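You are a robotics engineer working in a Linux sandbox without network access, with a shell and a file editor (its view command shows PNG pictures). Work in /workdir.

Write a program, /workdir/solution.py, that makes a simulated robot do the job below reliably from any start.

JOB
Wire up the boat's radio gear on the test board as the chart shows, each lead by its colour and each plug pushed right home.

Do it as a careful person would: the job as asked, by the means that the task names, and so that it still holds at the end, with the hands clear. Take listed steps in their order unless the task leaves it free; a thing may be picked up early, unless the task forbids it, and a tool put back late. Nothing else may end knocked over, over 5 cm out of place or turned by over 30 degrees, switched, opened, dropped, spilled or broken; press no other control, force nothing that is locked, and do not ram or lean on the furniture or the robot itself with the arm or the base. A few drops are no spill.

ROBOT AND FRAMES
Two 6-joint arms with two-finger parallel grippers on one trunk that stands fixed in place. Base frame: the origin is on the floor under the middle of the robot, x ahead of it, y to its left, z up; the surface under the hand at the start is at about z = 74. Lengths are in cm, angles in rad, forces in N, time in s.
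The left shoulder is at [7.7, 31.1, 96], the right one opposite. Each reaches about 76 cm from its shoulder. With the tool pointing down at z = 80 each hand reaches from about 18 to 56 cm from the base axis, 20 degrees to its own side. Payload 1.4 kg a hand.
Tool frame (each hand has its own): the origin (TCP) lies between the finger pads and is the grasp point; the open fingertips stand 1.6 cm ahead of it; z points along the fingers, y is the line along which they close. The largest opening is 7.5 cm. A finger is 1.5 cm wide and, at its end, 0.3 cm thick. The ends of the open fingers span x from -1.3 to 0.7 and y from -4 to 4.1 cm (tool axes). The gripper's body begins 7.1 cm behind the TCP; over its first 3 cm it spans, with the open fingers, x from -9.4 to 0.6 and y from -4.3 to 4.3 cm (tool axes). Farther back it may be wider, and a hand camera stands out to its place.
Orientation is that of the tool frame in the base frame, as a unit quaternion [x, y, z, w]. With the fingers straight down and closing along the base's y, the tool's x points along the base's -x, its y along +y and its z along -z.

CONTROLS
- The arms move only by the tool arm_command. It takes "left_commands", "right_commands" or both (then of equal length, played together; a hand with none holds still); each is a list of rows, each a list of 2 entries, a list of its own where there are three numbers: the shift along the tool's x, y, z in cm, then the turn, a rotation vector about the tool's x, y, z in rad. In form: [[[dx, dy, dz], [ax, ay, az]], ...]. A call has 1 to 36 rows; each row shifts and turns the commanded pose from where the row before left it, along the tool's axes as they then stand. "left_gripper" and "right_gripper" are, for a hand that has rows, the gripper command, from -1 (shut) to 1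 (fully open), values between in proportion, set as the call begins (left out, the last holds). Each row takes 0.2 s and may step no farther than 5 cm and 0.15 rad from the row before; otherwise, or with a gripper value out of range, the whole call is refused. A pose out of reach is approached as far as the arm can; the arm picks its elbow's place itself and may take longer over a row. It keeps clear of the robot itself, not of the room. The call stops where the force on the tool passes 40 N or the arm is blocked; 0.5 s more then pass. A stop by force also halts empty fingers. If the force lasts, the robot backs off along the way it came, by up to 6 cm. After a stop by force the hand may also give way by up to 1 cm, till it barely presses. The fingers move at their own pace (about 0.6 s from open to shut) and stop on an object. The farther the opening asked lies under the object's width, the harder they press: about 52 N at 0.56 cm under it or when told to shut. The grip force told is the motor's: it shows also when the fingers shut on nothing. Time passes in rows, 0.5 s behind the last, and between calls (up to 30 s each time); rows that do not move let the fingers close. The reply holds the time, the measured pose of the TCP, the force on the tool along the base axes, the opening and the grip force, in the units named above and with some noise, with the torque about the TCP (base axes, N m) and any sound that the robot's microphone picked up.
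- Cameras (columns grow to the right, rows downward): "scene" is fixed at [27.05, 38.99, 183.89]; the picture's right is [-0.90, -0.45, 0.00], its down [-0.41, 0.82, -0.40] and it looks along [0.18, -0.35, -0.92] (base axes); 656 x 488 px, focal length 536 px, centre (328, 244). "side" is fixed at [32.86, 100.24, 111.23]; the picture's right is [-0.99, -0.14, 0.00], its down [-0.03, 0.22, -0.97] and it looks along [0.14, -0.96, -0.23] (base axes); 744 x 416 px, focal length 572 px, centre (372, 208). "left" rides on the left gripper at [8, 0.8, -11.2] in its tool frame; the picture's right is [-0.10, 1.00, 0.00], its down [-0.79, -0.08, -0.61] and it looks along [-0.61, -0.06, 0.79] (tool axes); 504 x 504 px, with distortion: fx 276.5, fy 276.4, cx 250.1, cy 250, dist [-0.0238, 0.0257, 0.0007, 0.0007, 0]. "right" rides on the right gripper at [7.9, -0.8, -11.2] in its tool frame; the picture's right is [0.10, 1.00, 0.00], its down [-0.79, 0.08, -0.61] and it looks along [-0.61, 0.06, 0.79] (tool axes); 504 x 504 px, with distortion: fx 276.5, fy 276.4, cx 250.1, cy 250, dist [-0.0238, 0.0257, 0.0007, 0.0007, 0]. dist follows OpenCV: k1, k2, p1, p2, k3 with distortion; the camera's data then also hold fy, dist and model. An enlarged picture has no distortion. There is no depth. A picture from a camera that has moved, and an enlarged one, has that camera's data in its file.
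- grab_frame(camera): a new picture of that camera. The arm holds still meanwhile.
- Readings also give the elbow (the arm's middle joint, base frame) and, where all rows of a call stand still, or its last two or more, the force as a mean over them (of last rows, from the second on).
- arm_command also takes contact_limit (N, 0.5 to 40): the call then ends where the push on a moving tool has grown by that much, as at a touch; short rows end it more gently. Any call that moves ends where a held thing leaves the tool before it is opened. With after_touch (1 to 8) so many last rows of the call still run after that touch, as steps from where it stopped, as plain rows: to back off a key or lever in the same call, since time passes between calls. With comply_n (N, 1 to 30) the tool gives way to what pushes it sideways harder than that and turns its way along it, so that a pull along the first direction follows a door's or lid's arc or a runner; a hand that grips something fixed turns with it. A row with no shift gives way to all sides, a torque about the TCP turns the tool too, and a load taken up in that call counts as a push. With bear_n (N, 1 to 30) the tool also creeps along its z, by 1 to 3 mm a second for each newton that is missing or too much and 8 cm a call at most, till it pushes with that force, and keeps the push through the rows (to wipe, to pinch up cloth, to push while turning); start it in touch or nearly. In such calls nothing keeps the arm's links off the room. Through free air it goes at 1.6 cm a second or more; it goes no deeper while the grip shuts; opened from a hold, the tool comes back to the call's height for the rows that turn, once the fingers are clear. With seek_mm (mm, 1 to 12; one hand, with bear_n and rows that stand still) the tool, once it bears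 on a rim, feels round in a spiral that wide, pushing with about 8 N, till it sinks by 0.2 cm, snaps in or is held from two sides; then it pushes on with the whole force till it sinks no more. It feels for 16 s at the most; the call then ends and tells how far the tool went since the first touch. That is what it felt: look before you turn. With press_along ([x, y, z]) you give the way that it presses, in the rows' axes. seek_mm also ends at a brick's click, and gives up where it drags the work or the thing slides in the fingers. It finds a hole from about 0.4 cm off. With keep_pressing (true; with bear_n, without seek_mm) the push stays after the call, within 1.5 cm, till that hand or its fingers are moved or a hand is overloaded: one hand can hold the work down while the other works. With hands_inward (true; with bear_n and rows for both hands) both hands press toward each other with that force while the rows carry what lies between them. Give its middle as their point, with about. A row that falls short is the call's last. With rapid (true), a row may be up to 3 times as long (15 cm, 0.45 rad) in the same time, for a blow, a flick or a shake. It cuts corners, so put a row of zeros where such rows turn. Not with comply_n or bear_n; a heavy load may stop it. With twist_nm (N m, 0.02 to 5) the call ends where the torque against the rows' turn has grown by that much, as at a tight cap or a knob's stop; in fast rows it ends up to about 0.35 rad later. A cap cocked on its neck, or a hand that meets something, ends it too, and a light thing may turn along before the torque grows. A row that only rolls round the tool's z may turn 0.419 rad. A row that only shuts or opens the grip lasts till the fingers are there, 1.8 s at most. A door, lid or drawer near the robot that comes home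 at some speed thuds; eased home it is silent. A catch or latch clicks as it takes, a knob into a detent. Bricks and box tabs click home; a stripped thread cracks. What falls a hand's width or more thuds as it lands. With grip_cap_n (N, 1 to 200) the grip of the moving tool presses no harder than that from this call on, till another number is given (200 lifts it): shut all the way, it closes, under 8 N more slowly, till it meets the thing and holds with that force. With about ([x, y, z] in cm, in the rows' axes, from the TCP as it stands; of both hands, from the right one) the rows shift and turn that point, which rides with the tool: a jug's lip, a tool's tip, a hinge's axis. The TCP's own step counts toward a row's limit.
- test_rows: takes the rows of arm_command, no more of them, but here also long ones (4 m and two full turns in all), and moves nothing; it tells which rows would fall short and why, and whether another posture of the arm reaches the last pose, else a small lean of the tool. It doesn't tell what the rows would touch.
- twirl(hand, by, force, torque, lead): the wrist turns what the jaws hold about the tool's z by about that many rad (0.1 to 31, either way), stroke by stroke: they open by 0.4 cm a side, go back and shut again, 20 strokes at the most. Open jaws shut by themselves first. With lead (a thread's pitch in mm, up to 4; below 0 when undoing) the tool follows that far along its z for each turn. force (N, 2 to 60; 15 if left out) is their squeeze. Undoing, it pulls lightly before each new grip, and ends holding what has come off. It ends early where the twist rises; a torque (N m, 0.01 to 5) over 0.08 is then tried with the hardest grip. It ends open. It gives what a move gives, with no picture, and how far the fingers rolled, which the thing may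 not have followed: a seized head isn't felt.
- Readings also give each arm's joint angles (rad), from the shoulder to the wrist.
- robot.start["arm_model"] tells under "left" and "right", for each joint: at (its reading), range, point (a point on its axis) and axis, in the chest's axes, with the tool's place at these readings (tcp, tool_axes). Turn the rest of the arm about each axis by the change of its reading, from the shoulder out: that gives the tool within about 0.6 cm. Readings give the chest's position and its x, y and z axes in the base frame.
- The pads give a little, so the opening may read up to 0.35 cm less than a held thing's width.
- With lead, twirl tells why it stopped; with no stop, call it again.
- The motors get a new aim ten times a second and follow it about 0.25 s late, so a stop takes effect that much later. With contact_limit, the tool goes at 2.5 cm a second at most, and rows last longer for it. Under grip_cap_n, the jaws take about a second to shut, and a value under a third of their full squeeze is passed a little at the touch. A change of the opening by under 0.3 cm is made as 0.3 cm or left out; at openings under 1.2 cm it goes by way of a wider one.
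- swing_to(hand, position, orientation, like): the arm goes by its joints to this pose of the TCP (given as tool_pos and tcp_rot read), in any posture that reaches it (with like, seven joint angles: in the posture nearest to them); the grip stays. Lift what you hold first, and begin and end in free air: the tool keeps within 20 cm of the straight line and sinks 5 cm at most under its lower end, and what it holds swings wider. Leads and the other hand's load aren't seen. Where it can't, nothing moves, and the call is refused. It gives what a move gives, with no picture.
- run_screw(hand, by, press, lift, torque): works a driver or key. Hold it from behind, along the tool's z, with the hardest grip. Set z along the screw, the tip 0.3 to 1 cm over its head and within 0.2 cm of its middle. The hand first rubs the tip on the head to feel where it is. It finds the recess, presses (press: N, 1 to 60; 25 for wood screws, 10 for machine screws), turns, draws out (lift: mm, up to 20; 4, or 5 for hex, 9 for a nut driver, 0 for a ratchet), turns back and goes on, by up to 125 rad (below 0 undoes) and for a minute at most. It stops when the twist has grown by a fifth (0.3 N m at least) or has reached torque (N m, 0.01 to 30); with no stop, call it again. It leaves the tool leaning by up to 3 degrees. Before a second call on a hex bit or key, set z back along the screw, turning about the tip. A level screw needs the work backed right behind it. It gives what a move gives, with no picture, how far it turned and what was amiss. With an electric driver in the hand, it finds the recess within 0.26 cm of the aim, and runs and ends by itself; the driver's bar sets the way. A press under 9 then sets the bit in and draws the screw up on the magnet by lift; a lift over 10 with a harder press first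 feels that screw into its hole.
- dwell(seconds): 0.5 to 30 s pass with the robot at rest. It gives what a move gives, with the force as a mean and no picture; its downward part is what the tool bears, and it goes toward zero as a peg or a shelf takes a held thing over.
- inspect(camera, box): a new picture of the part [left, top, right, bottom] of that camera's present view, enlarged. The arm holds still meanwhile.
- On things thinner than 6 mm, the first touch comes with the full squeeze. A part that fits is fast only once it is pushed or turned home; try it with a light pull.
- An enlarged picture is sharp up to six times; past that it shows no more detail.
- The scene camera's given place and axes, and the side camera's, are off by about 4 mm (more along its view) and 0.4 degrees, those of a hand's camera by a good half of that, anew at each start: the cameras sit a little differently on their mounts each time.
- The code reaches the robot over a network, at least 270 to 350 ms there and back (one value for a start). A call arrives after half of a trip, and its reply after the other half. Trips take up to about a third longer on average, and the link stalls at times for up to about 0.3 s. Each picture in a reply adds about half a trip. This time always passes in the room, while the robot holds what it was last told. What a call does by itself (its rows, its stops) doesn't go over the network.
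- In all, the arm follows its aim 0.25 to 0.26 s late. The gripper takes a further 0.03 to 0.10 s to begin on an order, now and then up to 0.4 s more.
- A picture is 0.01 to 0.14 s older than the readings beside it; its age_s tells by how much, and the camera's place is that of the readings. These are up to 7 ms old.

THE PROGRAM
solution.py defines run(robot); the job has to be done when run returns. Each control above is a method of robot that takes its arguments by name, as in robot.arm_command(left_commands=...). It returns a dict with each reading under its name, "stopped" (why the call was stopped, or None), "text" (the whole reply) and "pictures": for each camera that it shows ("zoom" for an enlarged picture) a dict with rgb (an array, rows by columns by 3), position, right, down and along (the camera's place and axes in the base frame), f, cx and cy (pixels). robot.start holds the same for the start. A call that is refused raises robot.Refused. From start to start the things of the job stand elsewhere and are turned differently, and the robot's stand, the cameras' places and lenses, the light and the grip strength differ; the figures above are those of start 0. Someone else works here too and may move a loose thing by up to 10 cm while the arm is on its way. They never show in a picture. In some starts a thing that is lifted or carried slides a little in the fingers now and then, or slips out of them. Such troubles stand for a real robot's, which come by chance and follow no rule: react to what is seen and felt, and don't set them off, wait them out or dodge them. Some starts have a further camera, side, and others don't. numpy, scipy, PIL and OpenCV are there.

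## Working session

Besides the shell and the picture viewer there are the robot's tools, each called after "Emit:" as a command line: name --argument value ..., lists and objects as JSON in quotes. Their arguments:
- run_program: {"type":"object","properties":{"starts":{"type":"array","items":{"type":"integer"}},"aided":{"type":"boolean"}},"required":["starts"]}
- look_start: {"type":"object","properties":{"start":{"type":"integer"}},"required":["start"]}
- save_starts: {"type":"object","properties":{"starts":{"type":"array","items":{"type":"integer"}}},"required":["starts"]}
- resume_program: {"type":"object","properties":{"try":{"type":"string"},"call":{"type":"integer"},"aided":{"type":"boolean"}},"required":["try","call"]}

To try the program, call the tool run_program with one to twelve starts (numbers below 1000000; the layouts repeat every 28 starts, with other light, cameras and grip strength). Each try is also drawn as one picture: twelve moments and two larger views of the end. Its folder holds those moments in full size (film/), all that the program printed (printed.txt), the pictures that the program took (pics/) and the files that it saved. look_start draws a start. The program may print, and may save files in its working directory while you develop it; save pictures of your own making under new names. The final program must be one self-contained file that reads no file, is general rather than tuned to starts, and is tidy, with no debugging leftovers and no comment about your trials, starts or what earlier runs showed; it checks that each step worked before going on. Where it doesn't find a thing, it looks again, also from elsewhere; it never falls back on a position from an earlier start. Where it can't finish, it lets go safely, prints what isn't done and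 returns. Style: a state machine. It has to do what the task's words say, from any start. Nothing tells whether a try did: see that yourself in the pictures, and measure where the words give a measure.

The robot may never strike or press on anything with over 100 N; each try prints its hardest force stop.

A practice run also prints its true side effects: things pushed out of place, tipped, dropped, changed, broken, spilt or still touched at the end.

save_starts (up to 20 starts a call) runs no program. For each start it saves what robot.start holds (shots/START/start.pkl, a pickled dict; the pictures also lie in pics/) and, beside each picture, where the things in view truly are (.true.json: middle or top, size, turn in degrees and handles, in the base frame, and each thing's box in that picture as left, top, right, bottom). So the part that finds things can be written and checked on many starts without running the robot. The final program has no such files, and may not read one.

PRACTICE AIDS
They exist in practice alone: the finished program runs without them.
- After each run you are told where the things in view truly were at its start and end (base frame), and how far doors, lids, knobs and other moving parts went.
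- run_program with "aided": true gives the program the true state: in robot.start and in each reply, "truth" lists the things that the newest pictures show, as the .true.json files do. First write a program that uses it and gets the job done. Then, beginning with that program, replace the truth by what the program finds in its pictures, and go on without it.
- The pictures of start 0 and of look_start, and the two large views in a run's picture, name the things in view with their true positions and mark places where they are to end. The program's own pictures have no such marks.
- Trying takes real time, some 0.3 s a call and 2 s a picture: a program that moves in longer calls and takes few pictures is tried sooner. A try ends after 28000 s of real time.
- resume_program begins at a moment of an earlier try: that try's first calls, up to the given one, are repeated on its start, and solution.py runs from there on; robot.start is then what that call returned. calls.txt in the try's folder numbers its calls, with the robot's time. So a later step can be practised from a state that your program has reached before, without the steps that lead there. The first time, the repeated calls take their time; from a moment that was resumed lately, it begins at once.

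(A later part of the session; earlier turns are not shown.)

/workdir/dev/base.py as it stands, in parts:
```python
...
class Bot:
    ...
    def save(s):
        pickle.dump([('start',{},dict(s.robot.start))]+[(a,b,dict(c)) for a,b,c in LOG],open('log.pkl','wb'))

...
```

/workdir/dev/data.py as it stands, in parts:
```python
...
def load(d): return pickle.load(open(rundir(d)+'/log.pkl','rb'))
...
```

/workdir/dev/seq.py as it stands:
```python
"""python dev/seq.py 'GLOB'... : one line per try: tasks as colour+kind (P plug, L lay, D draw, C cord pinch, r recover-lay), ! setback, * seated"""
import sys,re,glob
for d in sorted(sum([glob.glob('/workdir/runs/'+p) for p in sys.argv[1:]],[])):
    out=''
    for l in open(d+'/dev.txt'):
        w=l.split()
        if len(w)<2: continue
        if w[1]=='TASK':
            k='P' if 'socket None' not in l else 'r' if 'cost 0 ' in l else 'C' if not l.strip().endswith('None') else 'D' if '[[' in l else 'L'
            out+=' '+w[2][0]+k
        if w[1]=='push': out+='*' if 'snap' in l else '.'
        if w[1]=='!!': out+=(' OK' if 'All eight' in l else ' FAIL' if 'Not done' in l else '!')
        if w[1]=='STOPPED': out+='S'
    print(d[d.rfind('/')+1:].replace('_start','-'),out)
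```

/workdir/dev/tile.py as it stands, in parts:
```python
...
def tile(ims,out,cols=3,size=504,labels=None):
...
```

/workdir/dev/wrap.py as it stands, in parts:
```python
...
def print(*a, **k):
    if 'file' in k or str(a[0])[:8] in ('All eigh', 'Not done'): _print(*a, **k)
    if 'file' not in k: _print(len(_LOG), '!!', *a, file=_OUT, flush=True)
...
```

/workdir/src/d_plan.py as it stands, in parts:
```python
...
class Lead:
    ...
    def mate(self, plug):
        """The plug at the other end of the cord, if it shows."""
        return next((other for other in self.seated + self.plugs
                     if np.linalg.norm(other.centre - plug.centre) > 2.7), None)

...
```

View /workdir/v/m.png

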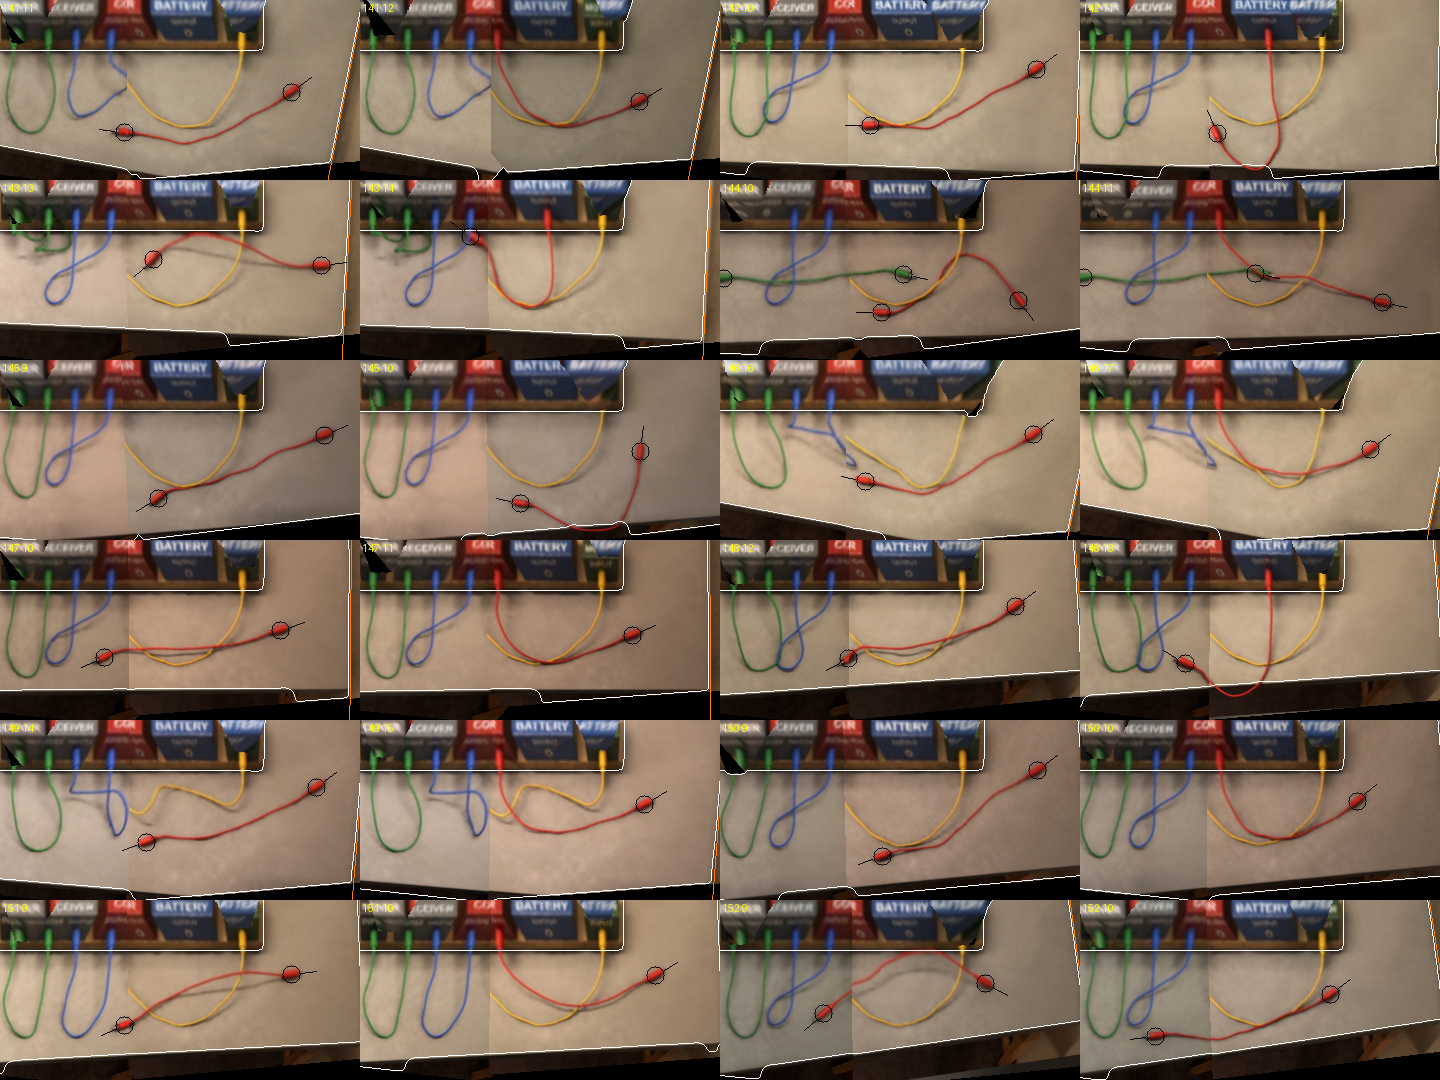

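```bash
cd /workdir; python dev/mates.py '039*' '040*' '041*' '042*' '043*' '044*' >/dev/null; python - <<'E'
import pickle,numpy as np
rows=pickle.load(open('/tmp/mates.pkl','rb'))
for r in sorted(rows,key=lambda r:(r[1],(37 if r[1]=='y' else 32)-np.hypot(r[4][0],r[4][1]-r[3]))):
    n,c,o,s,m,a=r;slack=(37 if c=='y' else 32)-np.hypot(m[0],m[1]-s)
    if slack>11: print(n,c,'own(%.0f,%.0f,%.0f)'%o,'s%.0f'%s,'mate(%.0f,%.0f,%.0f)'%m,'slack %.0f'%slack,'->',a and '(%.0f,%.0f,%.0f)'%a)
print(len(rows))
E
python dev/seq.py '042*'
```

```text
044-147 b own(-5,23,84) s6 mate(-6,-13,-90) slack 12 -> (-5,-15,-42)
042-104 b own(-8,-11,-96) s6 mate(-3,25,84) slack 13 -> (-2,27,24)
043-132 b own(-8,-11,-90) s6 mate(-3,25,84) slack 13 -> (-3,27,60)
043-137 b own(-6,-32,-84) s6 mate(-14,3,114) slack 18 -> (-15,7,102)
042-108 b own(-6,-11,-90) s12 mate(-4,25,84) slack 18 -> (-2,32,18)
039-52 b own(-6,-11,-90) s12 mate(-4,25,84) slack 18 -> (-2,32,24)
039-52 g own(-11,11,-138) s23 mate(-3,37,54) slack 18 -> (-2,37,48)
043-135 g own(-7,33,96) s23 mate(-7,12,96) slack 19 -> (-7,11,108)
044-148 g own(-16,-2,-108) s17 mate(-0,28,48) slack 21 -> (-1,28,12)
044-141 g own(-20,-4,-156) s17 mate(-4,27,66) slack 21 -> (-2,32,12)
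039-50 g own(-17,6,-60) s23 mate(-8,30,90) slack 21 -> None
042-106 g own(-16,1,-120) s23 mate(-0,34,48) slack 21 -> None
044-148 r own(-3,-33,-54) s-13 mate(-14,0,120) slack 13 -> (-15,5,60)
044-142 r own(-4,-37,-54) s-13 mate(-15,-4,90) slack 14 -> (-17,-2,24)
044-143 r own(-7,-38,-84) s-13 mate(-6,-5,132) slack 22 -> (-1,4,54)
039-45 r own(0,-39,-72) s-13 mate(-7,-6,108) slack 22 -> (-6,-3,42)
039-72 r own(-2,-38,-78) s-13 mate(-5,-5,96) slack 23 -> (-4,-2,96)
042-104 r own(-22,-38,-120) s-13 mate(-5,-6,78) slack 23 -> (-2,-3,12)
042-103 r own(7,-32,-12) s-13 mate(-4,-6,72) slack 24 -> (-5,-5,12)
042-107 r own(2,-36,-30) s-13 mate(-5,-8,60) slack 25 -> (-5,-6,0)
039-50 r own(-11,-29,-54) s-13 mate(-3,-16,-78) slack 28 -> (-3,-16,-72)
043-112 y own(-14,6,-66) s-23 mate(-2,-9,-84) slack 23 -> (-1,-7,-54)
139
042-100  yL bP* gD gP* gP* bP* yP* yP* rD rP* rP* OK
042-103  yL bP.! br bP.! br bP* gD gP* gP* bPS.* yP* yP! yr yP* rD rP.* rPS* OK
042-104  yL bP* bP! br bP.S.S.S.S.S.S.S.S.S.S.S.S.! br bL bP* gD gP.* gP.! gr! gr! gr!! gC gL gP* yP* yP* rD rP* rPS! rP* OK
042-105  yL bPS.* gD gP* gP* bP* yP* yP* rD rP* rP* OK
042-106  yL bP* gD gP.* bL bP* yP* yP* rD rP* rP*!!!! FAIL
042-107  yL bP* gD gL gP* gP! gr gP! gr gL gP! gr bL bP* yP* yP* rD rP* rP.* gC FAIL
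042-108  yL bP* bP* gD gP* gP.* yP* yC yC yP* rD rP* rPS.S.S.S.S.! rr rP* OK
042-110  yL bPS.S* gD gL gP* gC gC gC! gC! bL bP* yP* yP* rD rP* rP* gL gPS* OK
```

```bash
cd /workdir; cat /tmp/q3.py; grep -n "overhead\|def trace_cord\|def find_cord\|self.loops\|self.clutter" src/b_vision.py; sed -n '/^class Survey/,$p' src/b_vision.py; sed -n '/^def find_cord/,/^def /p' src/b_vision.py
```

```text
import sys;sys.path.insert(0,'/workdir/dev')
from plan2 import *
from plan2 import G
run,c,col=sys.argv[1],int(sys.argv[2]),sys.argv[3]
job=surveyed(run,c,load(run))
L=G['Lead'](job.survey,job.rig,col)
for piece,mate in L.cord_pieces():
    o=''
    for arm in job.rig.arms:
        for b in(0,1):
            gs=G['grips_for'](job.survey,piece,arm,bool(b),(15,30),(0,))
            if gs:
                S=L.hoisting(piece);t=L.laying_task(piece,gs[0],mate,S);sp,ya,co=L.spot_costs(replace(piece,yaw=piece.yaw+gs[0].twist),gs[0],mate,'lay')
                o+=' %s%d g%.1f min%.1f %s'%(arm.side[0],b,gs[0].cost,co.min(),t and round(t.cost,1))
    print(piece.centre[:2],round(np.degrees(piece.yaw)),piece.remainder,round(G['in_the_way'](job.survey,piece,3.2),1),o)
print(show(L.next_task(4,[])))
if len(sys.argv)>4:
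  for piece,mate in L.cord_pieces():
    if piece.remainder==float(sys.argv[4]):
        arm=job.rig.arms[0];g=G['grips_for'](job.survey,piece,arm,False,(15,30),(0,))[0];S=L.hoisting(piece);print(S,g)
        sp,ya,co=L.spot_costs(replace(piece,yaw=piece.yaw+g.twist),g,mate,'lay')
        for i in np.argsort(co,None)[:200:40]:
            t,p=np.unravel_index(i,co.shape);spot=Plug(col,sp[t,p],ya[t,0]);print(spot.centre,np.degrees(spot.yaw),co[t,p],arm.margin(g.pose(spot.centre,spot.yaw)),np.array([arm.margin(q) for q in G['route'](g,piece,spot,S)]))
303:def find_cord(view, piece):
374:        self.clutter = {colour: distance_to(np.any([self.cords[other] for other in CHART
377:        self.loops = {colour: distance_to(np.any([self.cords[other] & (other != colour)
381:        self.overhead = distance_to(self.raised_parts())
446:    def trace_cord(self, plug, length):
class Survey:
    """What lies on the table, in the board's frame, from views fitted to the board."""

    def __init__(self, views, seated, board, wall):
        self.views = views
        self.from_wall = apply(board, map_points(0))[..., 1] - wall
        self.seated = {socket: colour for socket, colour in seated.items()
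                       if self.shows_seated(colour, socket)}
        points = map_points(0.3)
        sharpness = np.zeros(points.shape[:2])
        shades = np.zeros(points.shape, np.float32)
        self.cords = {colour: np.zeros(points.shape[:2], bool) for colour in CHART}
        for view in views:
            pixels = view.project(points)
            shown = sample(view.unhidden(), pixels, cv2.BORDER_CONSTANT) > 0.99
            shown &= cast(view.eye, points - view.eye)[1] > 1
            better = shown & (view.scale_at(points) > sharpness)
            sharpness[better] = view.scale_at(points)[better]
            shades[better] = sample(view.shades, pixels)[better]
            for colour, cord in self.cords.items():
                cord[better] = (sample(view.lead_mask(colour), pixels) > 0.3)[better]
        self.seen = sharpness > 0
        self.chart_obstacles(cv2.GaussianBlur(shades, (0, 0), 1))
        for cord in self.cords.values():
            cord &= self.room > 0
        self.clutter = {colour: distance_to(np.any([self.cords[other] for other in CHART
                                                    if other != colour], 0))
                        for colour in CHART}      # the distance from the other leads
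        self.loops = {colour: distance_to(np.any([self.cords[other] & (other != colour)
                                                  for other in {colour, *self.seated.values()}], 0))
                      for colour in CHART}        # and from those of them that hang in sockets
        self.plugs = [plug for colour in CHART for plug in self.loose_plugs(colour)]
        self.overhead = distance_to(self.raised_parts())

    def shows_seated(self, colour, socket):
        """False if the views that have this socket in them show no plug in it."""
        body = seated_plug(colour, socket).centre + np.outer(np.linspace(-1.3, 0.7, 9), EX)
        shown = []
        for view in self.views:
            pixels = view.project(body + np.outer([-0.4, 0, 0.4], EY)[:, None])
            if sample(view.unhidden(), pixels, cv2.BORDER_CONSTANT).min() > 0.99:
                shown.append(sample(view.lead_mask(colour), pixels).mean(1).max())
        dev('seated?', colour, socket, np.array(shown))  # dev
        return max(shown, default=1) > 0.3

    def chart_obstacles(self, shades):
        """Finds the free table, and the distance from low things, tall things and walls."""
        plain = ((np.linalg.norm(shades[..., 1:], axis=-1) < 0.14) & (shades[..., 0] > -0.7)
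                 & (self.from_wall > 0))
        bulky = without_thin_parts(self.seen & ~plain, 1.5)
        parts, _ = ndimage.label(bulky)
        bulky &= (np.bincount(parts.ravel()) * CELL ** 2 > 25)[parts]
        parts, _ = ndimage.label(without_thin_parts(self.seen & ~bulky & (self.from_wall > 0), 1.2))
        table = parts == np.bincount(parts[parts > 0], minlength=2).argmax()
        self.room = -distance_to(table)
        columns = np.flatnonzero(table.any(0))
        x, y = MAP_POINTS[table.argmax(0)[columns], columns].T
        self.edge = best_fit(lambda line: robust(np.polyval(line, y) - x), [0, np.median(x)])
        bulky &= (self.inland(MAP_POINTS) > 1) & (self.from_wall > 0)
        low = ndimage.binary_fill_holes(without_thin_parts(
            bulky & (shades[..., 1] > 0.3) & (shades[..., 2] > -0.3 * shades[..., 1]), 0.6))
        tall = without_thin_parts(bulky & (distance_to(low) > 1), 1)
        self.obstacles = [(3.0, distance_to(low) - 0.3), (10.5, distance_to(tall) - 2.0),
                          (50.0, self.from_wall)]

    def inland(self, points):
        """How far points lie from the table's front edge."""
        return points[..., 0] - np.polyval(self.edge, points[..., 1])

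    def loose_plugs(self, colour):
        """The plugs of a lead that lie on the table, each from the view that shows it best."""
        places = map_points(BODY_RADIUS)[(self.room > -0.8) & (self.obstacles[0][1] > 0)
                                         & (MAP_POINTS[..., 0] < 10)]
        found = []
        for view in self.views:
            taken = [view.project(np.array([-2, y, SOCKET_HEIGHT])) for y in self.seated]
            for plug in find_plugs(view, colour, places):
                scale, pixel = view.scale_at(plug.centre), view.project(plug.centre)
                if (cast(view.eye, plug.centre - view.eye)[1] > 1
                        and all(np.linalg.norm(pixel - other) > 1.8 * scale for other in taken)):
                    found.append((plug.score + 0.2 * np.log(scale), plug))
        plugs = []
        for _, plug in sorted(found, key=lambda entry: -entry[0]):
            if all(np.linalg.norm(plug.centre - other.centre) > 2.8 for other in plugs):
                plugs.append(plug)
        return plugs[:sum(y not in self.seated for y in CHART[colour])]

    def raised_parts(self):
        """The cells over which a seated plug stands, or its cord before it reaches the table."""
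        region = np.zeros(self.room.shape, bool)
        for socket, colour in self.seated.items():
            plug = seated_plug(colour, socket)
            points = np.vstack([plug.centre + np.outer(np.arange(-4, 2), EX),
                                self.trace_cord(plug, 10)])
            region[cells_of(points)] = True
        return region

    def trace_cord(self, plug, length):
        """Points a cm apart along a plug's cord, as far as it can be followed."""
        masks = [cv2.dilate(view.lead_mask(plug.colour) * view.unhidden(), np.ones((3, 3)))
                 for view in self.views]
        turns = np.linspace(-0.45, 0.45, 9)
        paths, yaws, gains = plug.tail[None, None], np.array([plug.yaw + np.pi]), np.zeros((1, 1))
        for step in range(1, int(length)):
            parents = np.repeat(np.arange(len(paths)), len(turns))
            bends = np.tile(turns, len(paths))
            yaws = yaws[parents] + bends
            points = paths[parents, -1] + np.stack([np.cos(yaws), np.sin(yaws), 0 * yaws], 1)
            points[:, 2] = np.interp(step, (2, 12), (plug.centre[2], CORD_RADIUS))
            shown = np.max([sample(mask, view.project(points[None]), cv2.BORDER_CONSTANT)[0]
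                            for mask, view in zip(masks, self.views)], 0)
            shown *= (look_up(self.room, points) > -0.3) | (step < 6)
            retraced = (np.linalg.norm(paths[parents, :-3] - points[:, None], axis=2) < 0.8).any(1)
            totals = gains[parents, -1] + shown * ~retraced - 0.35 - 0.8 * bends ** 2
            order = np.argsort(-totals)
            cells = np.round(np.c_[points[order, :2] / 0.3, yaws[order] / 0.2])
            kept = order[np.sort(np.unique(cells, axis=0, return_index=True)[1])[:300]]
            paths = np.concatenate([paths[parents[kept]], points[kept, None]], 1)
            gains, yaws = np.c_[gains[parents[kept]], totals[kept]], yaws[kept]
        best, end = np.unravel_index(gains.argmax(), gains.shape)
        return paths[best, :end + 1]

    def clearance(self, centres, radii):
        """The least room between these spheres and anything that stands on the table."""
        boxes = np.vstack([BOARD_BOXES, BOARD_FITTINGS]
                          + [[-4, y - 0.6, 0, 0, y + 0.6, 4.3] for y in self.seated])
        beyond = np.maximum(boxes[:, :3] - centres[:, None], centres[:, None] - boxes[:, 3:])
        room = (np.linalg.norm(beyond.clip(0), axis=-1) + beyond.max(-1).clip(None, 0)).min(1)
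        for height, distance in self.obstacles:
            room = np.minimum(room, np.maximum(look_up(distance, centres), centres[:, 2] - height))
        return (room - radii).min()


# ---------------------------------------------------------------------------- close-ups
def find_edges(view, values, pixels, normals, reach):
    """Where `values` falls along the normals, within `reach` pixels, and whether it does."""
    steps = np.arange(-reach - 4, reach + 4.1, 0.5)
    lines = pixels[:, None] + steps[:, None] * normals[:, None]
    offsets, falls = locate_steps(sample(values, lines), 6)
    near = np.round(offsets[:, None] + len(steps) // 2 + np.arange(-5, 6)).astype(int)
    slopes = np.linalg.norm(np.gradient(sample(view.rgb, lines), axis=1), axis=2)
    slopes = np.take_along_axis(slopes, near, 1)
    weights = np.clip(slopes - 0.5 * slopes.max(1, keepdims=True), 1e-9, None)
    edges = pixels + ((weights * steps[near]).sum(1) / weights.sum(1))[:, None] * normals
    inside = ((edges > 3) & (edges < np.array(values.shape[::-1]) - 4)).all(1)
    return edges, inside & (falls > 0.15)


def plug_frame(state):
    """From the body's centre, yaw and rise; x runs toward the pin."""
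    return frame(state[:3]) @ turned(UP * state[3]) @ turned(-EY * state[4])


def plug_outline(view, state):
    """Points of a plug's outline as the view sees it, their pixels and outward normals."""
    pose = plug_frame(state)
    eye = apply(inverse(pose), view.eye)
    away, facing = np.hypot(*eye[1:]), np.arctan2(eye[2], eye[1])

    def around(x, radius, angle):
        x, radius, angle = np.broadcast_arrays(x, radius, facing + angle)
        return np.stack([x, radius * np.cos(angle), radius * np.sin(angle)], -1)

    curves, half = [], BODY_LENGTH / 2
    for x, radius in ((np.linspace(half - 0.1, 0.15 - half, 14), np.full(14, BODY_RADIUS)),
                      (np.linspace(-half - 0.15, -half - 0.8, 4), np.linspace(0.397, 0.295, 4))):
        taper = (radius[-1] - radius[0]) / (x[-1] - x[0])
        limb = np.arccos(np.clip((radius[0] + taper * (eye[0] - x[0])) / away, -1, 1))
        curves += [(around(x, radius, angle), around(x, radius + 0.02, angle))
                   for angle in (limb, -limb)]
    limb = np.arccos(min(1, BODY_RADIUS / away))
    for x, radius in ((half, BODY_RADIUS), (0.05 - half, BODY_RADIUS - 0.015)):
        arc = (limb, 2 * np.pi - limb) if (eye[0] - x) * x > 0 else (-limb, limb)
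        angles = np.linspace(*arc, 22)[1:-1]
        curves.append((around(x, radius, angles), around(x * 1.02, radius, angles)))
    outline = []
    for points, beyond in curves:
        pixels = view.project(apply(pose, points))
        normals = unit(np.gradient(pixels, axis=0))[:, ::-1] * [1, -1]
        outward = ((view.project(apply(pose, beyond)) - pixels) * normals).sum(1)
        outline.append((points, pixels, normals * np.sign(outward)[:, None]))
    return [np.vstack(part) for part in zip(*outline)]


def fit_plug(view, colour, guess, spread, start=None, held=False):
    """A plug's state (see plug_frame) from its outline, and the share of it that fits."""
    own = np.array(LEAD_SHADES[colour], np.float32)
    values = (np.clip(view.shades[..., 1:] @ own / (own @ own), 0.05, 1.3)
              * np.clip(view.shades[..., 0] + 2.3, 0, 1))
    state = np.array(guess if start is None else start, float)
    scale = view.scale_at(state[:3])

    def errors(state):
        return ((view.project(apply(plug_frame(state), points)) - edges) * normals).sum(1)

    def residuals(state):
        return np.r_[robust(errors(state) / tolerance)[found] * tolerance / (0.04 * scale),
                     (state - guess) / spread]

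    for reach in (0.3, 0.2, 0.12, 0.07, 0.04):
        points, pixels, normals = plug_outline(view, state)
        edges, found = find_edges(view, values, pixels, normals, max(3, round(reach * scale)))
        visible = (abs(points[:, 1]) < 0.45) | (points[:, 0] < -1.15) | (not held)
        found &= visible
        tolerance = max(1.2, reach * scale / 3)
        state = best_fit(residuals, state, spread)
    return state, (found & (abs(errors(state)) < max(1.2, 0.035 * scale))).sum() / visible.sum()


def search_ring(view, guess, span):
    """Where, within `span` of the guess, the board's face looks most like a socket's ring."""
    offsets = np.arange(-span - 0.85, span + 0.86, 0.05)
    grid = np.stack(np.broadcast_arrays(0, offsets, offsets[:, None]), -1)
    face = sample(np.log(view.rgb.min(-1) + 8), view.project(guess + grid))
    radii = np.hypot(*np.mgrid[-17:18, -17:18]) * 0.05
    scores = cv2.matchTemplate(face, ((radii > 0.3) & (radii < RING_RADIUS)).astype(np.float32),
                               cv2.TM_CCOEFF_NORMED)
    row, column = np.unravel_index(scores.argmax(), scores.shape)
    return guess + grid[row + 17, column + 17]


def fit_ring(view, guess):
    """The centre of the pale ring round a socket, and the share of its rim that fits."""
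    angles = np.linspace(0, 2 * np.pi, 72, endpoint=False)
    rim = RING_RADIUS * np.stack([0 * angles, np.cos(angles), np.sin(angles)], 1)
    values, scale = np.log(view.rgb.min(-1) + 8), view.scale_at(guess)
    centre = np.array(guess, float)

    def errors(centre):
        return ((view.project(centre + rim) - edges) * normals).sum(1)

    def residuals(centre):
        return np.r_[robust(errors(centre) / tolerance)[found] * tolerance / (0.03 * scale),
                     (centre - guess) / [0.12, 0.4, 0.4]]

    for reach in (0.25, 0.15, 0.1, 0.06, 0.04):
        pixels = view.project(centre + rim)
        normals = unit(pixels - view.project(centre))
        edges, found = find_edges(view, values, pixels, normals, max(3, round(reach * scale)))
        tolerance = max(0.7, reach * scale / 4)
        centre = best_fit(residuals, centre, 0.3)
    return centre, (found & (abs(errors(centre)) < max(1, 0.02 * scale))).mean()


def camera_shift(view):
    """How far the camera sits from its given place on the hand, told by where the open
    fingers' ends show against the table; None if they do not show clearly."""
    offsets = np.arange(-0.9, 0.9, 0.02)
    grid = np.stack(np.broadcast_arrays(0, offsets, offsets[:, None]), -1)
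    heels = FINGER_HEEL + np.outer([1, -1], EY) * (view.opening / 2 + 0.15)
    shown = []
    for heel in heels:
        level = sample(view.shades[..., 0], view.project(apply(view.tool, heel + grid)))
        dark, light = np.percentile(level, [4, 75])
        parts, _ = ndimage.label(level < (dark + light) / 2)
        finger = parts == np.bincount(parts[0][parts[0] > 0], minlength=2).argmax()
        end = np.count_nonzero(finger.sum(1) > 4)
        if light - dark < 0.8 or not 12 < end < len(offsets) - 5 or finger[end - 8].sum() > 30:
            return None
        shown.append(heel + [0, offsets[finger[end - 8]].mean(), offsets[end]])
    pixels = view.project(apply(view.tool, shown))
    return best_fit(lambda shift: np.r_[
        (view.project(apply(view.tool, heels - shift)) - pixels).ravel(), shift / 0.3], np.zeros(3))


def find_cord(view, piece):
    """The stretch of cord nearest to where this one is expected; None if there is none."""
    mask = view.lead_mask(piece.colour) * view.unhidden()
    offsets, turns = np.arange(-2.5, 2.51, 0.05), np.arange(-0.5, 0.51, 0.05)
    centres = piece.centre + np.outer(offsets, direction(piece.yaw + np.pi / 2))
    scores = np.array([sample(mask, view.project(
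        centres[:, None] - UP * (BODY_RADIUS - CORD_RADIUS)
        + np.outer(np.linspace(-1.5, 1.5, 15), direction(piece.yaw + turn))),
        cv2.BORDER_CONSTANT).mean(1) for turn in turns])
    scores = ndimage.gaussian_filter(scores, 1.5) - 0.04 * abs(offsets)
    turn, offset = np.unravel_index(scores.argmax(), scores.shape)
    if scores.max() > 0.4:
        return replace(piece, centre=centres[offset], yaw=piece.yaw + turns[turn])


def map_points(height):
```

```bash
cd /workdir; for d in runs/04[234]_start*; do grep -h '!!' $d/dev.txt | cut -c1-150 | sed "s|^|$(basename $d | sed 's/_start/-/') |"; done | grep -v "^042" ; python /tmp/q3.py 044_start143 438 red
```

```text
043-112 427 !! All eight plugs are home.
043-129 395 !! All eight plugs are home.
043-130 267 !! take: the fingers have not got it alone (opening 0.0 cm)
043-130 279 !! take: the yellow cord is not where it was
043-130 296 !! take: the fingers have not got it alone (opening 0.0 cm)
043-130 501 !! All eight plugs are home.
043-132 423 !! All eight plugs are home.
043-134 155 !! take: the green plug is not where it was
043-134 215 !! line_up: the pin does not come to rest before its socket
043-134 522 !! All eight plugs are home.
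043-135 533 !! All eight plugs are home.
043-137 192 !! take: the fingers have not got it alone (opening 0.0 cm)
043-137 211 !! take: the fingers have not got it alone (opening 0.0 cm)
043-137 437 !! approach: the plug sits badly in the fingers
043-137 542 !! All eight plugs are home.
043-138 416 !! All eight plugs are home.
044-141 220 !! sight_board: the plug sits badly in the fingers
044-141 447 !! All eight plugs are home.
044-142 411 !! All eight plugs are home.
044-143 477 !! Not done: red (1 not home)
044-144 149 !! take: the green plug is not where it was
044-144 161 !! take: the green plug is not where it was
044-144 443 !! lay_down: arm_command stopped: stopped in row 3 (left hand): the held thing left the tool; the commanded pose is now the measured one
044-144 483 !! take: the fingers have not got it alone (opening 0.64 cm)
044-144 528 !! All eight plugs are home.
044-145 366 !! approach: the plug sits badly in the fingers
044-145 456 !! All eight plugs are home.
044-146 279 !! push_home: the green plug does not go home
044-146 560 !! steady_board: arm_command stopped: stopped in row 9 (left hand): the force on the tool passed its limit at 40 N (the readings are from after th
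044-146 722 !! All eight plugs are home.
044-147 186 !! take: the plug sits badly in the fingers
044-147 419 !! All eight plugs are home.
044-148 113 !! take: the fingers have not got it alone (opening 0.0 cm)
044-148 134 !! take: the plug does not show between the fingers
044-148 190 !! take: arm_command stopped: stopped in row 6 (left hand): the force on the tool passed its limit at 45 N (the readings are from after the stop);
044-148 454 !! All eight plugs are home.
044-149 296 !! take: the fingers have not got it alone (opening 0.0 cm)
044-149 313 !! take: the fingers have not got it alone (opening 0.0 cm)
044-149 531 !! approach: the socket does not show
044-149 591 !! All eight plugs are home.
044-150 443 !! All eight plugs are home.
044-151 365 !! All eight plugs are home.
044-152 23 !! lay_down: arm_command stopped: stopped in row 1 (right hand): the force on the tool passed its limit at 40 N (the readings are from after the st
044-152 322 !! take: the plug does not show between the fingers
044-152 422 !! All eight plugs are home.
[-4.55  0.38] 36 4.25 inf 
[-6.31 -0.56] 23 6.25 inf 
[-8.21 -1.2 ] 14 8.25 inf 
[-10.18  -1.51] 19 10.25 inf 
[-11.93  -2.44] 36 12.25 inf 
[-13.36  -3.84] 51 14.25 inf 
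[-4.06 -0.23] 6 3.25 inf 
[-6.05 -0.43] 9 5.25 inf 
[-8.   -0.86] 12 7.25 inf 
[-9.95 -1.29] 20 9.25 inf 
[-11.71  -2.25] 33 11.25 inf 
[-13.28  -3.48] 45 13.25 inf 
[-14.54  -5.04] 59 15.25 inf 
[-15.31  -6.88] 77 17.25 inf 
[-15.43  -8.87] 91 19.25 inf 
[-15.21 -10.86] 109 21.25 inf 
None
```

```bash
cd /workdir; cat dev/tile.py | head -30; for x in "043_start130 280 296" "043_start137 178 211" "044_start149 280 330"; do set -- $x; awk -v a=$2 -v b=$3 '$1>=a && $1<=b' runs/$1/dev.txt | grep -v "seated?\|view \|STATE\|camera shift" | cut -c1-170; echo; done; ls runs/044_start149/pics | awk -F_ '$1>=280 && $1<=335' | grep png
```

```text
import sys,pickle,numpy as np,cv2
from PIL import Image
def tile(ims,out,cols=3,size=504,labels=None):
    L=[]
    for i,im in enumerate(ims):
        im=np.ascontiguousarray(im)
        k=size/max(im.shape[:2]); im=cv2.resize(im,None,fx=k,fy=k,interpolation=cv2.INTER_AREA if k<1 else cv2.INTER_CUBIC)
        c=np.zeros((size,size,3),np.uint8);c[:im.shape[0],:im.shape[1]]=im[:size,:size]
        if labels: cv2.putText(c,str(labels[i]),(4,18),0,.6,(255,255,0),2)
        L.append(c)
    while len(L)%cols: L.append(L[0]*0)
    Image.fromarray(np.vstack([np.hstack(L[i:i+cols]) for i in range(0,len(L),cols)])).save(out)
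if __name__=='__main__':
    log=pickle.load(open(sys.argv[1]+'/log.pkl','rb'))
    sel=[int(x) for x in sys.argv[2:]]
    ims=[];lab=[]
    for i,(n,k,r) in enumerate(log):
        if i==0 or (sel and i not in sel): continue
        for c,p in r.get('pictures',{}).items(): ims.append(p['rgb']);lab.append(f'{i} {k.get("camera")}')
    tile(ims,'v/t.png',4 if len(ims)>6 else 3,labels=lab)
281 == look_over real 789 t 558.50
286 wall -46.49 0.23 0.07
286 board [49.32 -0.89] -1.12 skews [ 0.01  0.32  0.32  1.57 -1.51  2.02] [-0.2  -0.22  1.08 -2.41 -3.99  0.18]
286 plugs y(-13.2,6.2,132|1.30) r(-14.4,-22.0,168|1.21) seated [5.8, 23.2, 17.0, 12.0, -22.65]
286 == choose real 795 t 563.30
286 TASK yellow [-9.11  1.48] 118.00 left [15.  0.  0.] True 3.20 cost 10.50 socket None ('spot', array([-8.65, -4.16]), 108) () 6.25
286 == take real 816 t 563.30
292 above [0.48 0.14 0.17]
293 above [-0.27 -0.16  0.01]
294 down [-0.16 -0.18 -0.13] [1.1, 0.4, 6.3]
295 shut [-0.46 -0.41 -0.14] 0.00
296 !! take: the fingers have not got it alone (opening 0.0 cm)
296 == recover real 844 t 602.10

182 wall -34.90 0.32 0.23
182 board [50.13  1.7 ] 0.24 skews [ 0.01  0.19  0.14  1.36 -1.25  0.12] [-0.05 -0.16  1.   -1.59 -2.56  2.07]
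182 plugs b(-17.4,-13.2,-150|1.17) y(-7.8,-38.4,-78|1.30) y(-15.2,1.4,96|1.30) g(-2.0,8.2,-36|1.30) r(-15.6,-33.8,174|1.27) seated [5.8, 23.2]
182 == choose real 450 t 335.80
182 TASK green [-6.27 12.67] -46.00 left [15.  0.  0.] False 3.20 cost 10.63 socket None ('spot', array([-9.68,  1.37]), -96) () 6.25
182 == take real 452 t 335.80
188 above [0.07 0.16 0.19]
189 down [-0.14  0.14 -0.13] [0.8, 1.4, 4.4]
190 down [-0.15  0.13 -0.22] [-1.0, 2.3, 8.5]
191 shut [-0.37 -0.38 -0.24] 0.00
192 !! take: the fingers have not got it alone (opening 0.0 cm)
192 == recover real 480 t 358.40
194 == look_over real 484 t 363.20
199 wall -34.91 0.30 0.23
199 board [50.01  1.69] 0.24 skews [ 0.02  0.25  0.15  1.55 -1.09  0.19] [-0.06 -0.23  1.05 -1.65 -2.66  1.86]
199 plugs b(-17.4,-13.4,-150|1.19) y(-15.2,1.6,96|1.30) y(-7.6,-38.4,-78|1.29) g(-1.0,10.2,-48|1.30) r(-15.4,-33.8,174|1.27) seated [5.8, 23.2]
199 == choose real 490 t 367.80
199 TASK green [-4.1  12.99] -17.00 left [30.  0.  0.] False 3.20 cost 18.02 socket None ('spot', array([-9.84, -0.22]), -96) () 4.25
199 == take real 491 t 367.80
205 above [-0.31  0.39  0.13]
206 above [-0.36  0.25 -0.47]
207 above [ 0.2  -0.05  0.16]
208 down [ 0.53 -0.24 -0.16] [-0.6, 0.3, 4.2]
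209 down [ 0.54 -0.21 -0.2 ] [-1.9, 1.4, 10.9]
210 shut [ 0.64 -0.4  -0.23] 0.10
211 heard thud
211 !! take: the fingers have not got it alone (opening 0.0 cm)
211 == recover real 513 t 395.00

282 == look_over real 660 t 616.40
287 wall -52.32 0.25 0.08
287 board [49.34 -5.92] 3.87 skews [-0.21  0.74 -0.29 -2.18 -0.49  2.08] [ 0.29 -0.64  0.43  0.36  1.16 -4.4 ]
287 plugs y(-13.2,2.6,162|1.21) r(-12.0,-32.6,-174|1.24) seated [5.8, 23.2, 17.0, 12.0, -22.65]
287 == choose real 668 t 621.50
287 TASK yellow [-5.   -1.13] 149.00 right [15.  0. 12.] True 3.20 cost 8.40 socket None ('spot', array([ -7.91, -10.64]), 108) () 9.25
287 == take real 672 t 621.50
293 above [0.13 0.14 0.16]
294 down [-0.06 -0.    0.59] [-3.5, -0.7, 8.5]
295 shut [ 0.02  0.01 -0.13] 0.00
296 !! take: the fingers have not got it alone (opening 0.0 cm)
296 == recover real 698 t 645.20
298 == look_over real 703 t 650.20
303 wall -52.47 0.25 0.08
303 board [49.52 -5.87] 4.72 skews [-0.25  0.56 -0.29 -2.39 -0.38  0.97] [ 0.26 -0.5   0.33  1.21  0.71 -4.73]
303 plugs y(-13.4,2.8,162|1.21) r(-12.0,-32.4,-174|1.24) seated [5.8, 23.2, 17.0, 12.0, -22.65]
303 == choose real 710 t 655.40
303 TASK yellow [-4.79 -1.04] 145.00 left [30.  0.  0.] True 3.20 cost 9.91 socket None ('spot', array([ -7.91, -10.64]), 108) () 9.25
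303 == take real 719 t 655.40
309 above [ 0.24 -0.13  0.47]
310 above [ 0.12  0.03 -0.16]
311 down [0.02 0.04 0.73] [-3.5, 3.5, 9.7]
312 shut [ 0.03 -0.39  0.73] 0.00
313 !! take: the fingers have not got it alone (opening 0.0 cm)
313 == recover real 748 t 684.00
315 == look_over real 753 t 688.80
320 wall -52.31 0.25 0.08
320 board [49.36 -5.91] 3.67 skews [-0.31  0.76 -0.49 -2.46 -0.64  2.12] [ 0.28 -0.65  0.35  0.52  1.33 -4.1 ]
320 plugs y(-13.6,3.2,162|1.23) r(-12.0,-32.6,-174|1.24) seated [5.8, 23.2, 17.0, 12.0, -22.65]
320 == choose real 761 t 693.70
320 TASK yellow [-4.5 -1.4] 144.00 right [ 15.   0. -12.] False 2.40 cost 13.07 socket None ('spot', array([ -7.67, -11.4 ]), 108) () 10.25
320 == take real 765 t 693.70
326 above [ 0.1  -0.08  0.1 ]
327 down [-0.65  0.01 -0.33] [-1.5, -0.3, 5.7]
328 down [-0.67 -0.01 -0.42] [-5.8, -1.7, 6.8]
329 shut [ 0.03  0.49 -0.43] 0.11
330 == lay_down real 791 t 719.20

297_left.png
298_right.png
303_zoom.png
309_zoom.png
311_right.png
312_zoom.png
317_zoom.png
319_zoom.png
331_left.png
332_right.png
```

```bash
cd /workdir; cat dev/wrap.py | head -70; ls runs/043_start130/pics | awk -F_ '$1>=270 && $1<=305' | grep png;  ls runs/043_start137/pics | awk -F_ '$1>=170 && $1<=225' | grep png; sed -n '285,335p' runs/044_start149/calls.txt | cut -c1-90 | grep -n "inspect\|grab"
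```

```text
# ======================= dev only =======================
import pickle as _pk, time as _tm, traceback as _tb
np.set_printoptions(precision=2, suppress=True, linewidth=220)
_LOG = []; _OUT = open('dev.txt', 'w'); _T0 = _tm.time(); _NS = [0]
class _P(_pk.Pickler):
    def persistent_id(s, o): return o.__name__ if isinstance(o, type) and globals().get(o.__name__) is o and o.__module__ == __name__ else None
    def reducer_override(s, o):
        if type(o).__module__ == __name__ and not isinstance(o, type): return object.__new__, (type(o),), o.__dict__
        return NotImplemented
class U(_pk.Unpickler):
    def persistent_load(s, n): return globals()[n]
def dev(*a):
    print(len(_LOG), *[('%.2f' % x if isinstance(x, (float, np.floating)) else x) for x in a], file=_OUT, flush=True)
def dev_state(job, state):
    dev('==', state.__name__, 'real %.0f' % (_tm.time() - _T0), 't', job.rig.reply.get('time_s'))
    if state.__name__ in ('look_over', 'choose', 'line_up'):
        r = job.rig.robot; job.rig.robot = None; sv = job.survey
        if state.__name__ == 'look_over' and sv: job.survey = True
        if state.__name__ == 'look_over' or DEV_FULL: _P(open('state%d.pkl' % len(_LOG), 'wb')).dump((job, state.__name__))
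        job.rig.robot = r; job.survey = sv
def dev_survey(job):
    from PIL import Image
    Image.fromarray(draw_survey(job.survey)).save('map%02d.png' % _NS[0]); _NS[0] += 1
    b = job.rig.board
    dev('board', b[:2, 3], np.degrees(rotation_of(b)[2]), 'skews', *[np.r_[a.skew[:3, 3], np.degrees(rotation_of(a.skew))] for a in job.rig.arms])
    dev('plugs', *['%s(%.1f,%.1f,%.0f|%.2f)' % (p.colour[0], *p.centre[:2], np.degrees(p.yaw), p.score) for p in job.survey.plugs], 'seated', list(job.seated))
def dev_task(t):
    g = t.grip
    dev('TASK', t.piece.colour, t.piece.centre[:2], np.degrees(t.piece.yaw).round(), g.arm.side, np.degrees([g.pitch, g.roll, g.twist]), g.backward, g.opening, 'cost', t.cost, 'socket', t.socket, t.spot and ('spot', t.spot.centre[:2], round(np.degrees(t.spot.yaw))), t.summits and np.round(t.summits).tolist(), t.piece.remainder or None)
def dev_peek(job):
    if not DEV_PEEK: return
    for c in ('scene', 'side'):
        if c in job.rig.robot.start['pictures']:
            r = job.rig.robot.grab_frame(camera=c)
            dev('peek', *['%s%s%.0f' % (t['name'][0], apply(inverse(job.rig.board), t['centre']), t['yaw'] + 90) for t in r.get('truth', []) if t['name'] == job.task.piece.colour + ' plug'])
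class _Robot:
    def __init__(s, r): s.r = r; s.start = r.start; s.Refused = r.Refused
    def __getattr__(s, n):
        def f(**k):
            try: r = getattr(s.r, n)(**k)
            except s.Refused as e: dev('REFUSED', n, e); raise
            _LOG.append((n, k, dict(r)))
            if r.get('stopped'): dev('STOPPED', n, r['stopped'])
            if r.get('heard'): dev('heard', r['heard'])
            return r
        return f
_print = print
def print(*a, **k):
    if 'file' in k or str(a[0])[:8] in ('All eigh', 'Not done'): _print(*a, **k)
    if 'file' not in k: _print(len(_LOG), '!!', *a, file=_OUT, flush=True)
MOST_ROUNDS = min(MOST_ROUNDS, 26)
def run(robot):
    r = _Robot(robot)
    try:
        if DEV_RESUME:
            job, st = U(open(DEV_RESUME, 'rb')).load(); job.rig.robot = r
            for k, v in vars(Job.__new__(Job)).items(): job.__dict__.setdefault(k, v)
            job.run(getattr(job, st))
        else: Job(r).run()
    except Exception: dev(_tb.format_exc()); _print(_tb.format_exc()[-600:])
    dev('END real %.0f' % (_tm.time() - _T0))
    _pk.dump([('start', {}, dict(robot.start))] + _LOG, open('log.pkl', 'wb'))
276_zoom.png
278_right.png
279_zoom.png
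284_zoom.png
286_zoom.png
299_left.png
300_right.png
170_left.png
171_zoom.png
176_zoom.png
179_zoom.png
190_left.png
191_right.png
197_zoom.png
216_left.png
217_right.png
223_zoom.png
2:286 622.0 s grab_frame
3:287 622.7 s grab_frame
8:292 636.0 s inspect
18:302 655.8 s grab_frame
19:303 656.4 s grab_frame
24:308 672.4 s inspect
35:319 694.1 s grab_frame
36:320 694.8 s grab_frame
41:325 707.6 s inspect
```

```bash
cd /workdir; cat > /tmp/t1.py <<'E'
import sys,pickle;sys.path.insert(0,'/workdir/dev')
from tile import tile
ims=[];lab=[]
for a in sys.argv[1:]:
    run,cs=a.split(':');log=pickle.load(open('/workdir/runs/%s/log.pkl'%run,'rb'))
    for c in cs.split(','):
        for k,p in log[int(c)][2]['pictures'].items(): ims.append(p['rgb']);lab.append(run[-3:]+' '+c)
    del log
tile(ims,'/workdir/v/t.png',3 if len(ims)<=6 else 4,size=420,labels=lab)
E
python /tmp/t1.py 044_start149:292,308,325 043_start130:291 043_start137:187,204
```

```text
(no output)
```

View /workdir/v/t.png

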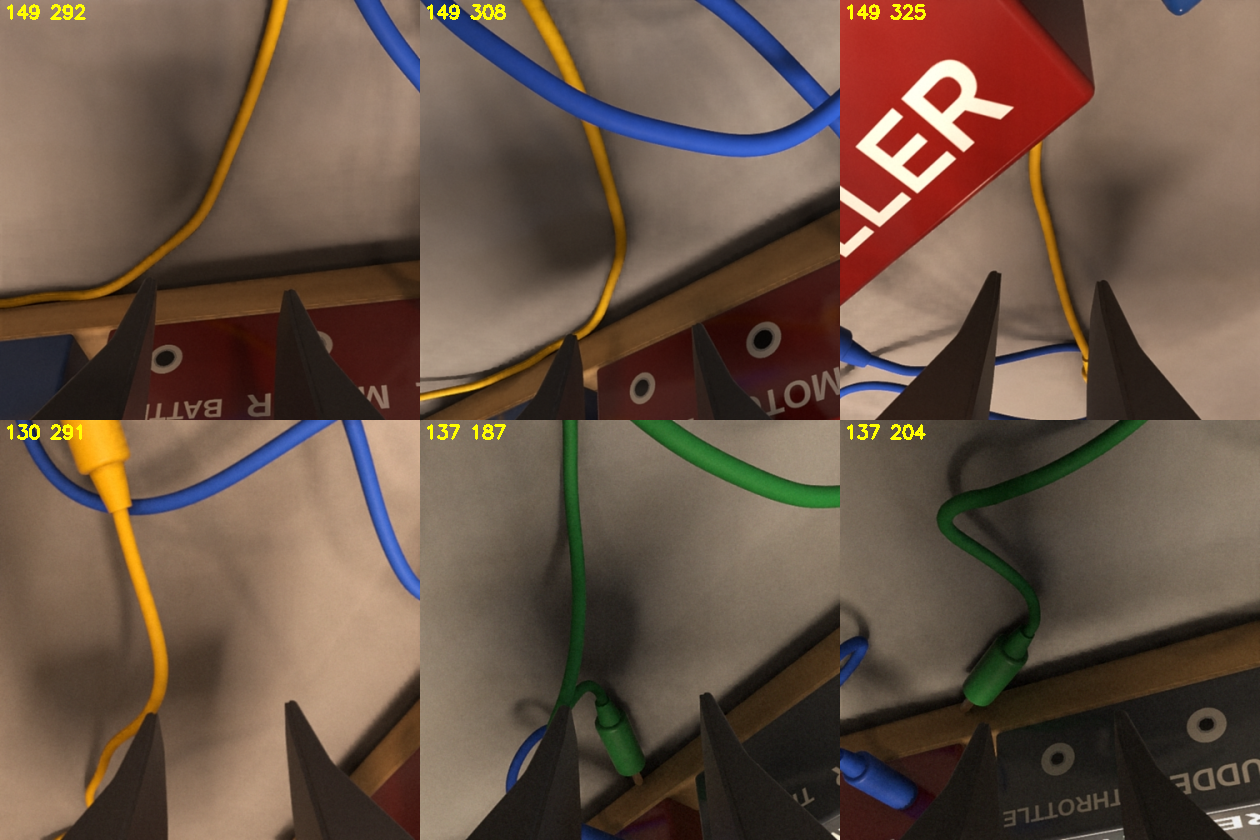

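```bash
cd /workdir; python - <<'E'
import pickle,numpy as np,cv2
from PIL import Image
log=pickle.load(open('runs/044_start143/log.pkl','rb'))
ims=[]
for i in (4,5,436,437,441,442):
    for k,p in log[i][2].get('pictures',{}).items():
        im=p['rgb'][230:450,140:360].astype(float)
        im=(np.clip(im/110,0,1)**0.8*255).astype(np.uint8)
        ims.append(cv2.resize(im,None,fx=3,fy=3,interpolation=cv2.INTER_CUBIC))
Image.fromarray(np.hstack(ims[:2])).save('v/t.png')
E
```

```text
(no output)
```

View /workdir/v/t.png

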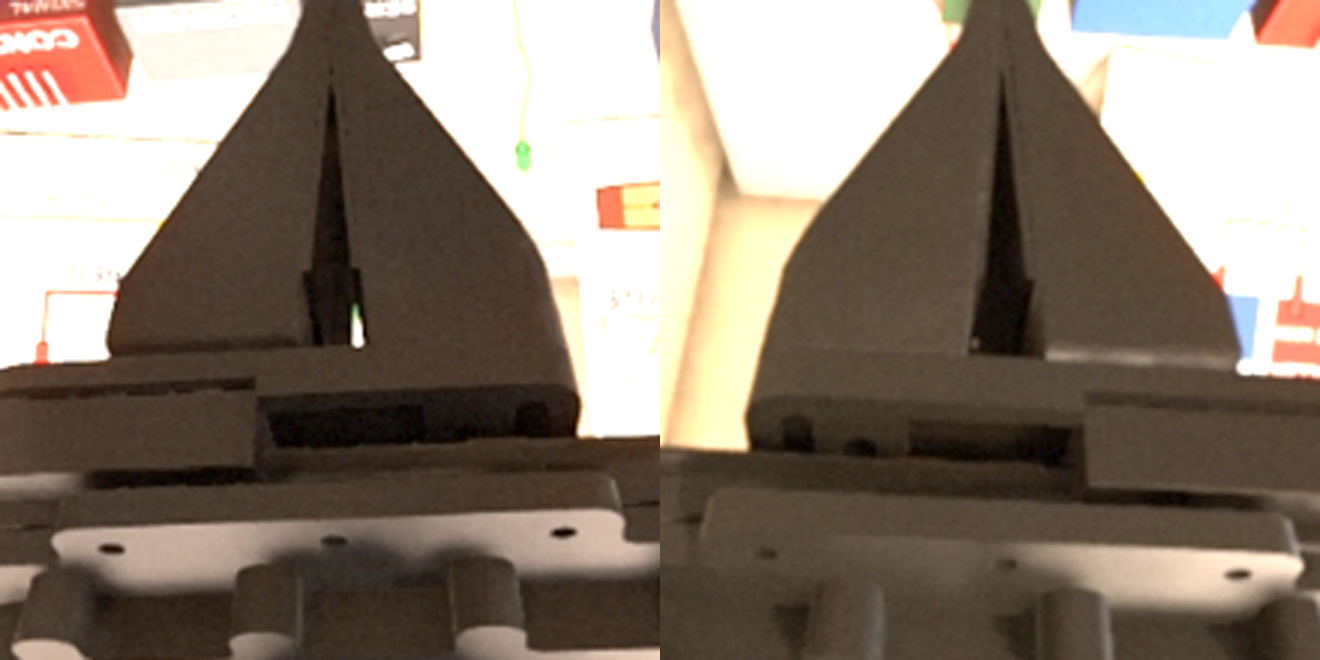

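```bash
cd /workdir; sed -n '186,194p' runs/043_start137/calls.txt | cut -c1-120; cat > solution.py <<'E'
import numpy as np
from scipy.spatial.transform import Rotation
def run(robot):
    r=robot.start
    print(r['left_grip_width'],r['left_grasp_force'])
    R=Rotation.from_quat(r['left_tcp_rot']).as_matrix()
    robot.grab_frame(camera='left')
    for i in range(3):
        r=robot.arm_command(left_commands=[[(R.T@[0,0,1.5]).tolist(),[0,0,0]]]*2+[[[0,0,0],[0,0,0]]]*2)
        print(r['left_grip_width'],r['left_grasp_force'],r['left_tool_pos'],r['stopped'])
        robot.inspect(camera='left',box=[130,110,370,350])
E
```

```text
186 345.9 s arm_command
187 346.2 s inspect
188 349.5 s arm_command
189 352.3 s arm_command
190 354.6 s arm_command
191 356.4 s arm_command
192 358.4 s arm_command
193 360.3 s arm_command
194 363.2 s arm_command
```

Emit:
resume_program --try "043_start137" --call 191

```text
start 137: the program ran to its end; ended at 363 s after 7 calls; force stops 0; side effects: rg green lead is still touched; picture: runs/045_start137/film.png
truly, at the start (base frame, cm): green lead middle [61.5, 25.1, 74.3]; green plug middle [43.2, 25.1, 74.6], turned 90.0 degrees; green plug middle [79.8, 25.2, 74.6], turned -90.0 degrees; blue lead middle [38.9, -11.1, 74.2]; blue plug middle [35.1, 6.8, 74.6], turned 12.0 degrees; blue plug middle [42.7, -29.0, 74.6], turned -168.0 degrees; yellow lead middle [34.5, 6.7, 74.2]; yellow plug middle [35.0, 27.3, 74.6], turned -1.0 degrees; yellow plug middle [34.2, -13.9, 74.6], turned 179.0 degrees; red lead middle [51.1, -34.9, 74.2]; red plug middle [33.1, -32.4, 74.6], turned 82.0 degrees; red plug middle [68.9, -37.5, 74.6], turned -98.0 degrees; radio test board middle [54.4, 0.7, 80.4], turned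 -91.0 degrees; scrap tray middle [33.5, 41.0, 75.4], turned -90.0 degrees
truly, at the end (base frame, cm): green lead middle [40.9, 18.6, 79.2]; green plug middle [48.4, 24.4, 77.7], turned -90.0 degrees; green plug middle [46.9, 12.9, 74.7], turned -117.0 degrees; blue lead middle [42.9, -0.3, 74.9]; blue plug middle [31.5, -11.5, 74.6], turned -62.0 degrees; blue plug middle [48.1, 7.0, 77.7], turned -90.0 degrees; yellow lead middle [37.5, -17.3, 74.3]; yellow plug middle [34.0, 2.9, 74.6], turned 10.0 degrees; yellow plug middle [41.1, -37.6, 74.7], turned -173.0 degrees; red lead middle [51.1, -34.9, 74.2]; red plug middle [33.2, -32.4, 74.6], turned 82.0 degrees; radio test board middle [54.2, 1.2, 80.2], turned -91.0 degrees; scrap tray middle [33.5, 41.0, 75.4], turned -90.0 degrees; wiring chart middle [78.3, -4.4, 87.3], turned -89.0 degrees; launch hull middle [47.0, 55.0, 79.0], turned -90.0 degrees; thumb nut middle [37.3, 57.0, 74.8], turned 0.0 degrees
0.0 51.1
0.0 47.0 [41.81, 13.15, 75.88] None
0.0 47.5 [40.96, 13.58, 78.3] None
0.0 46.7 [41.2, 13.41, 81.33] None
```

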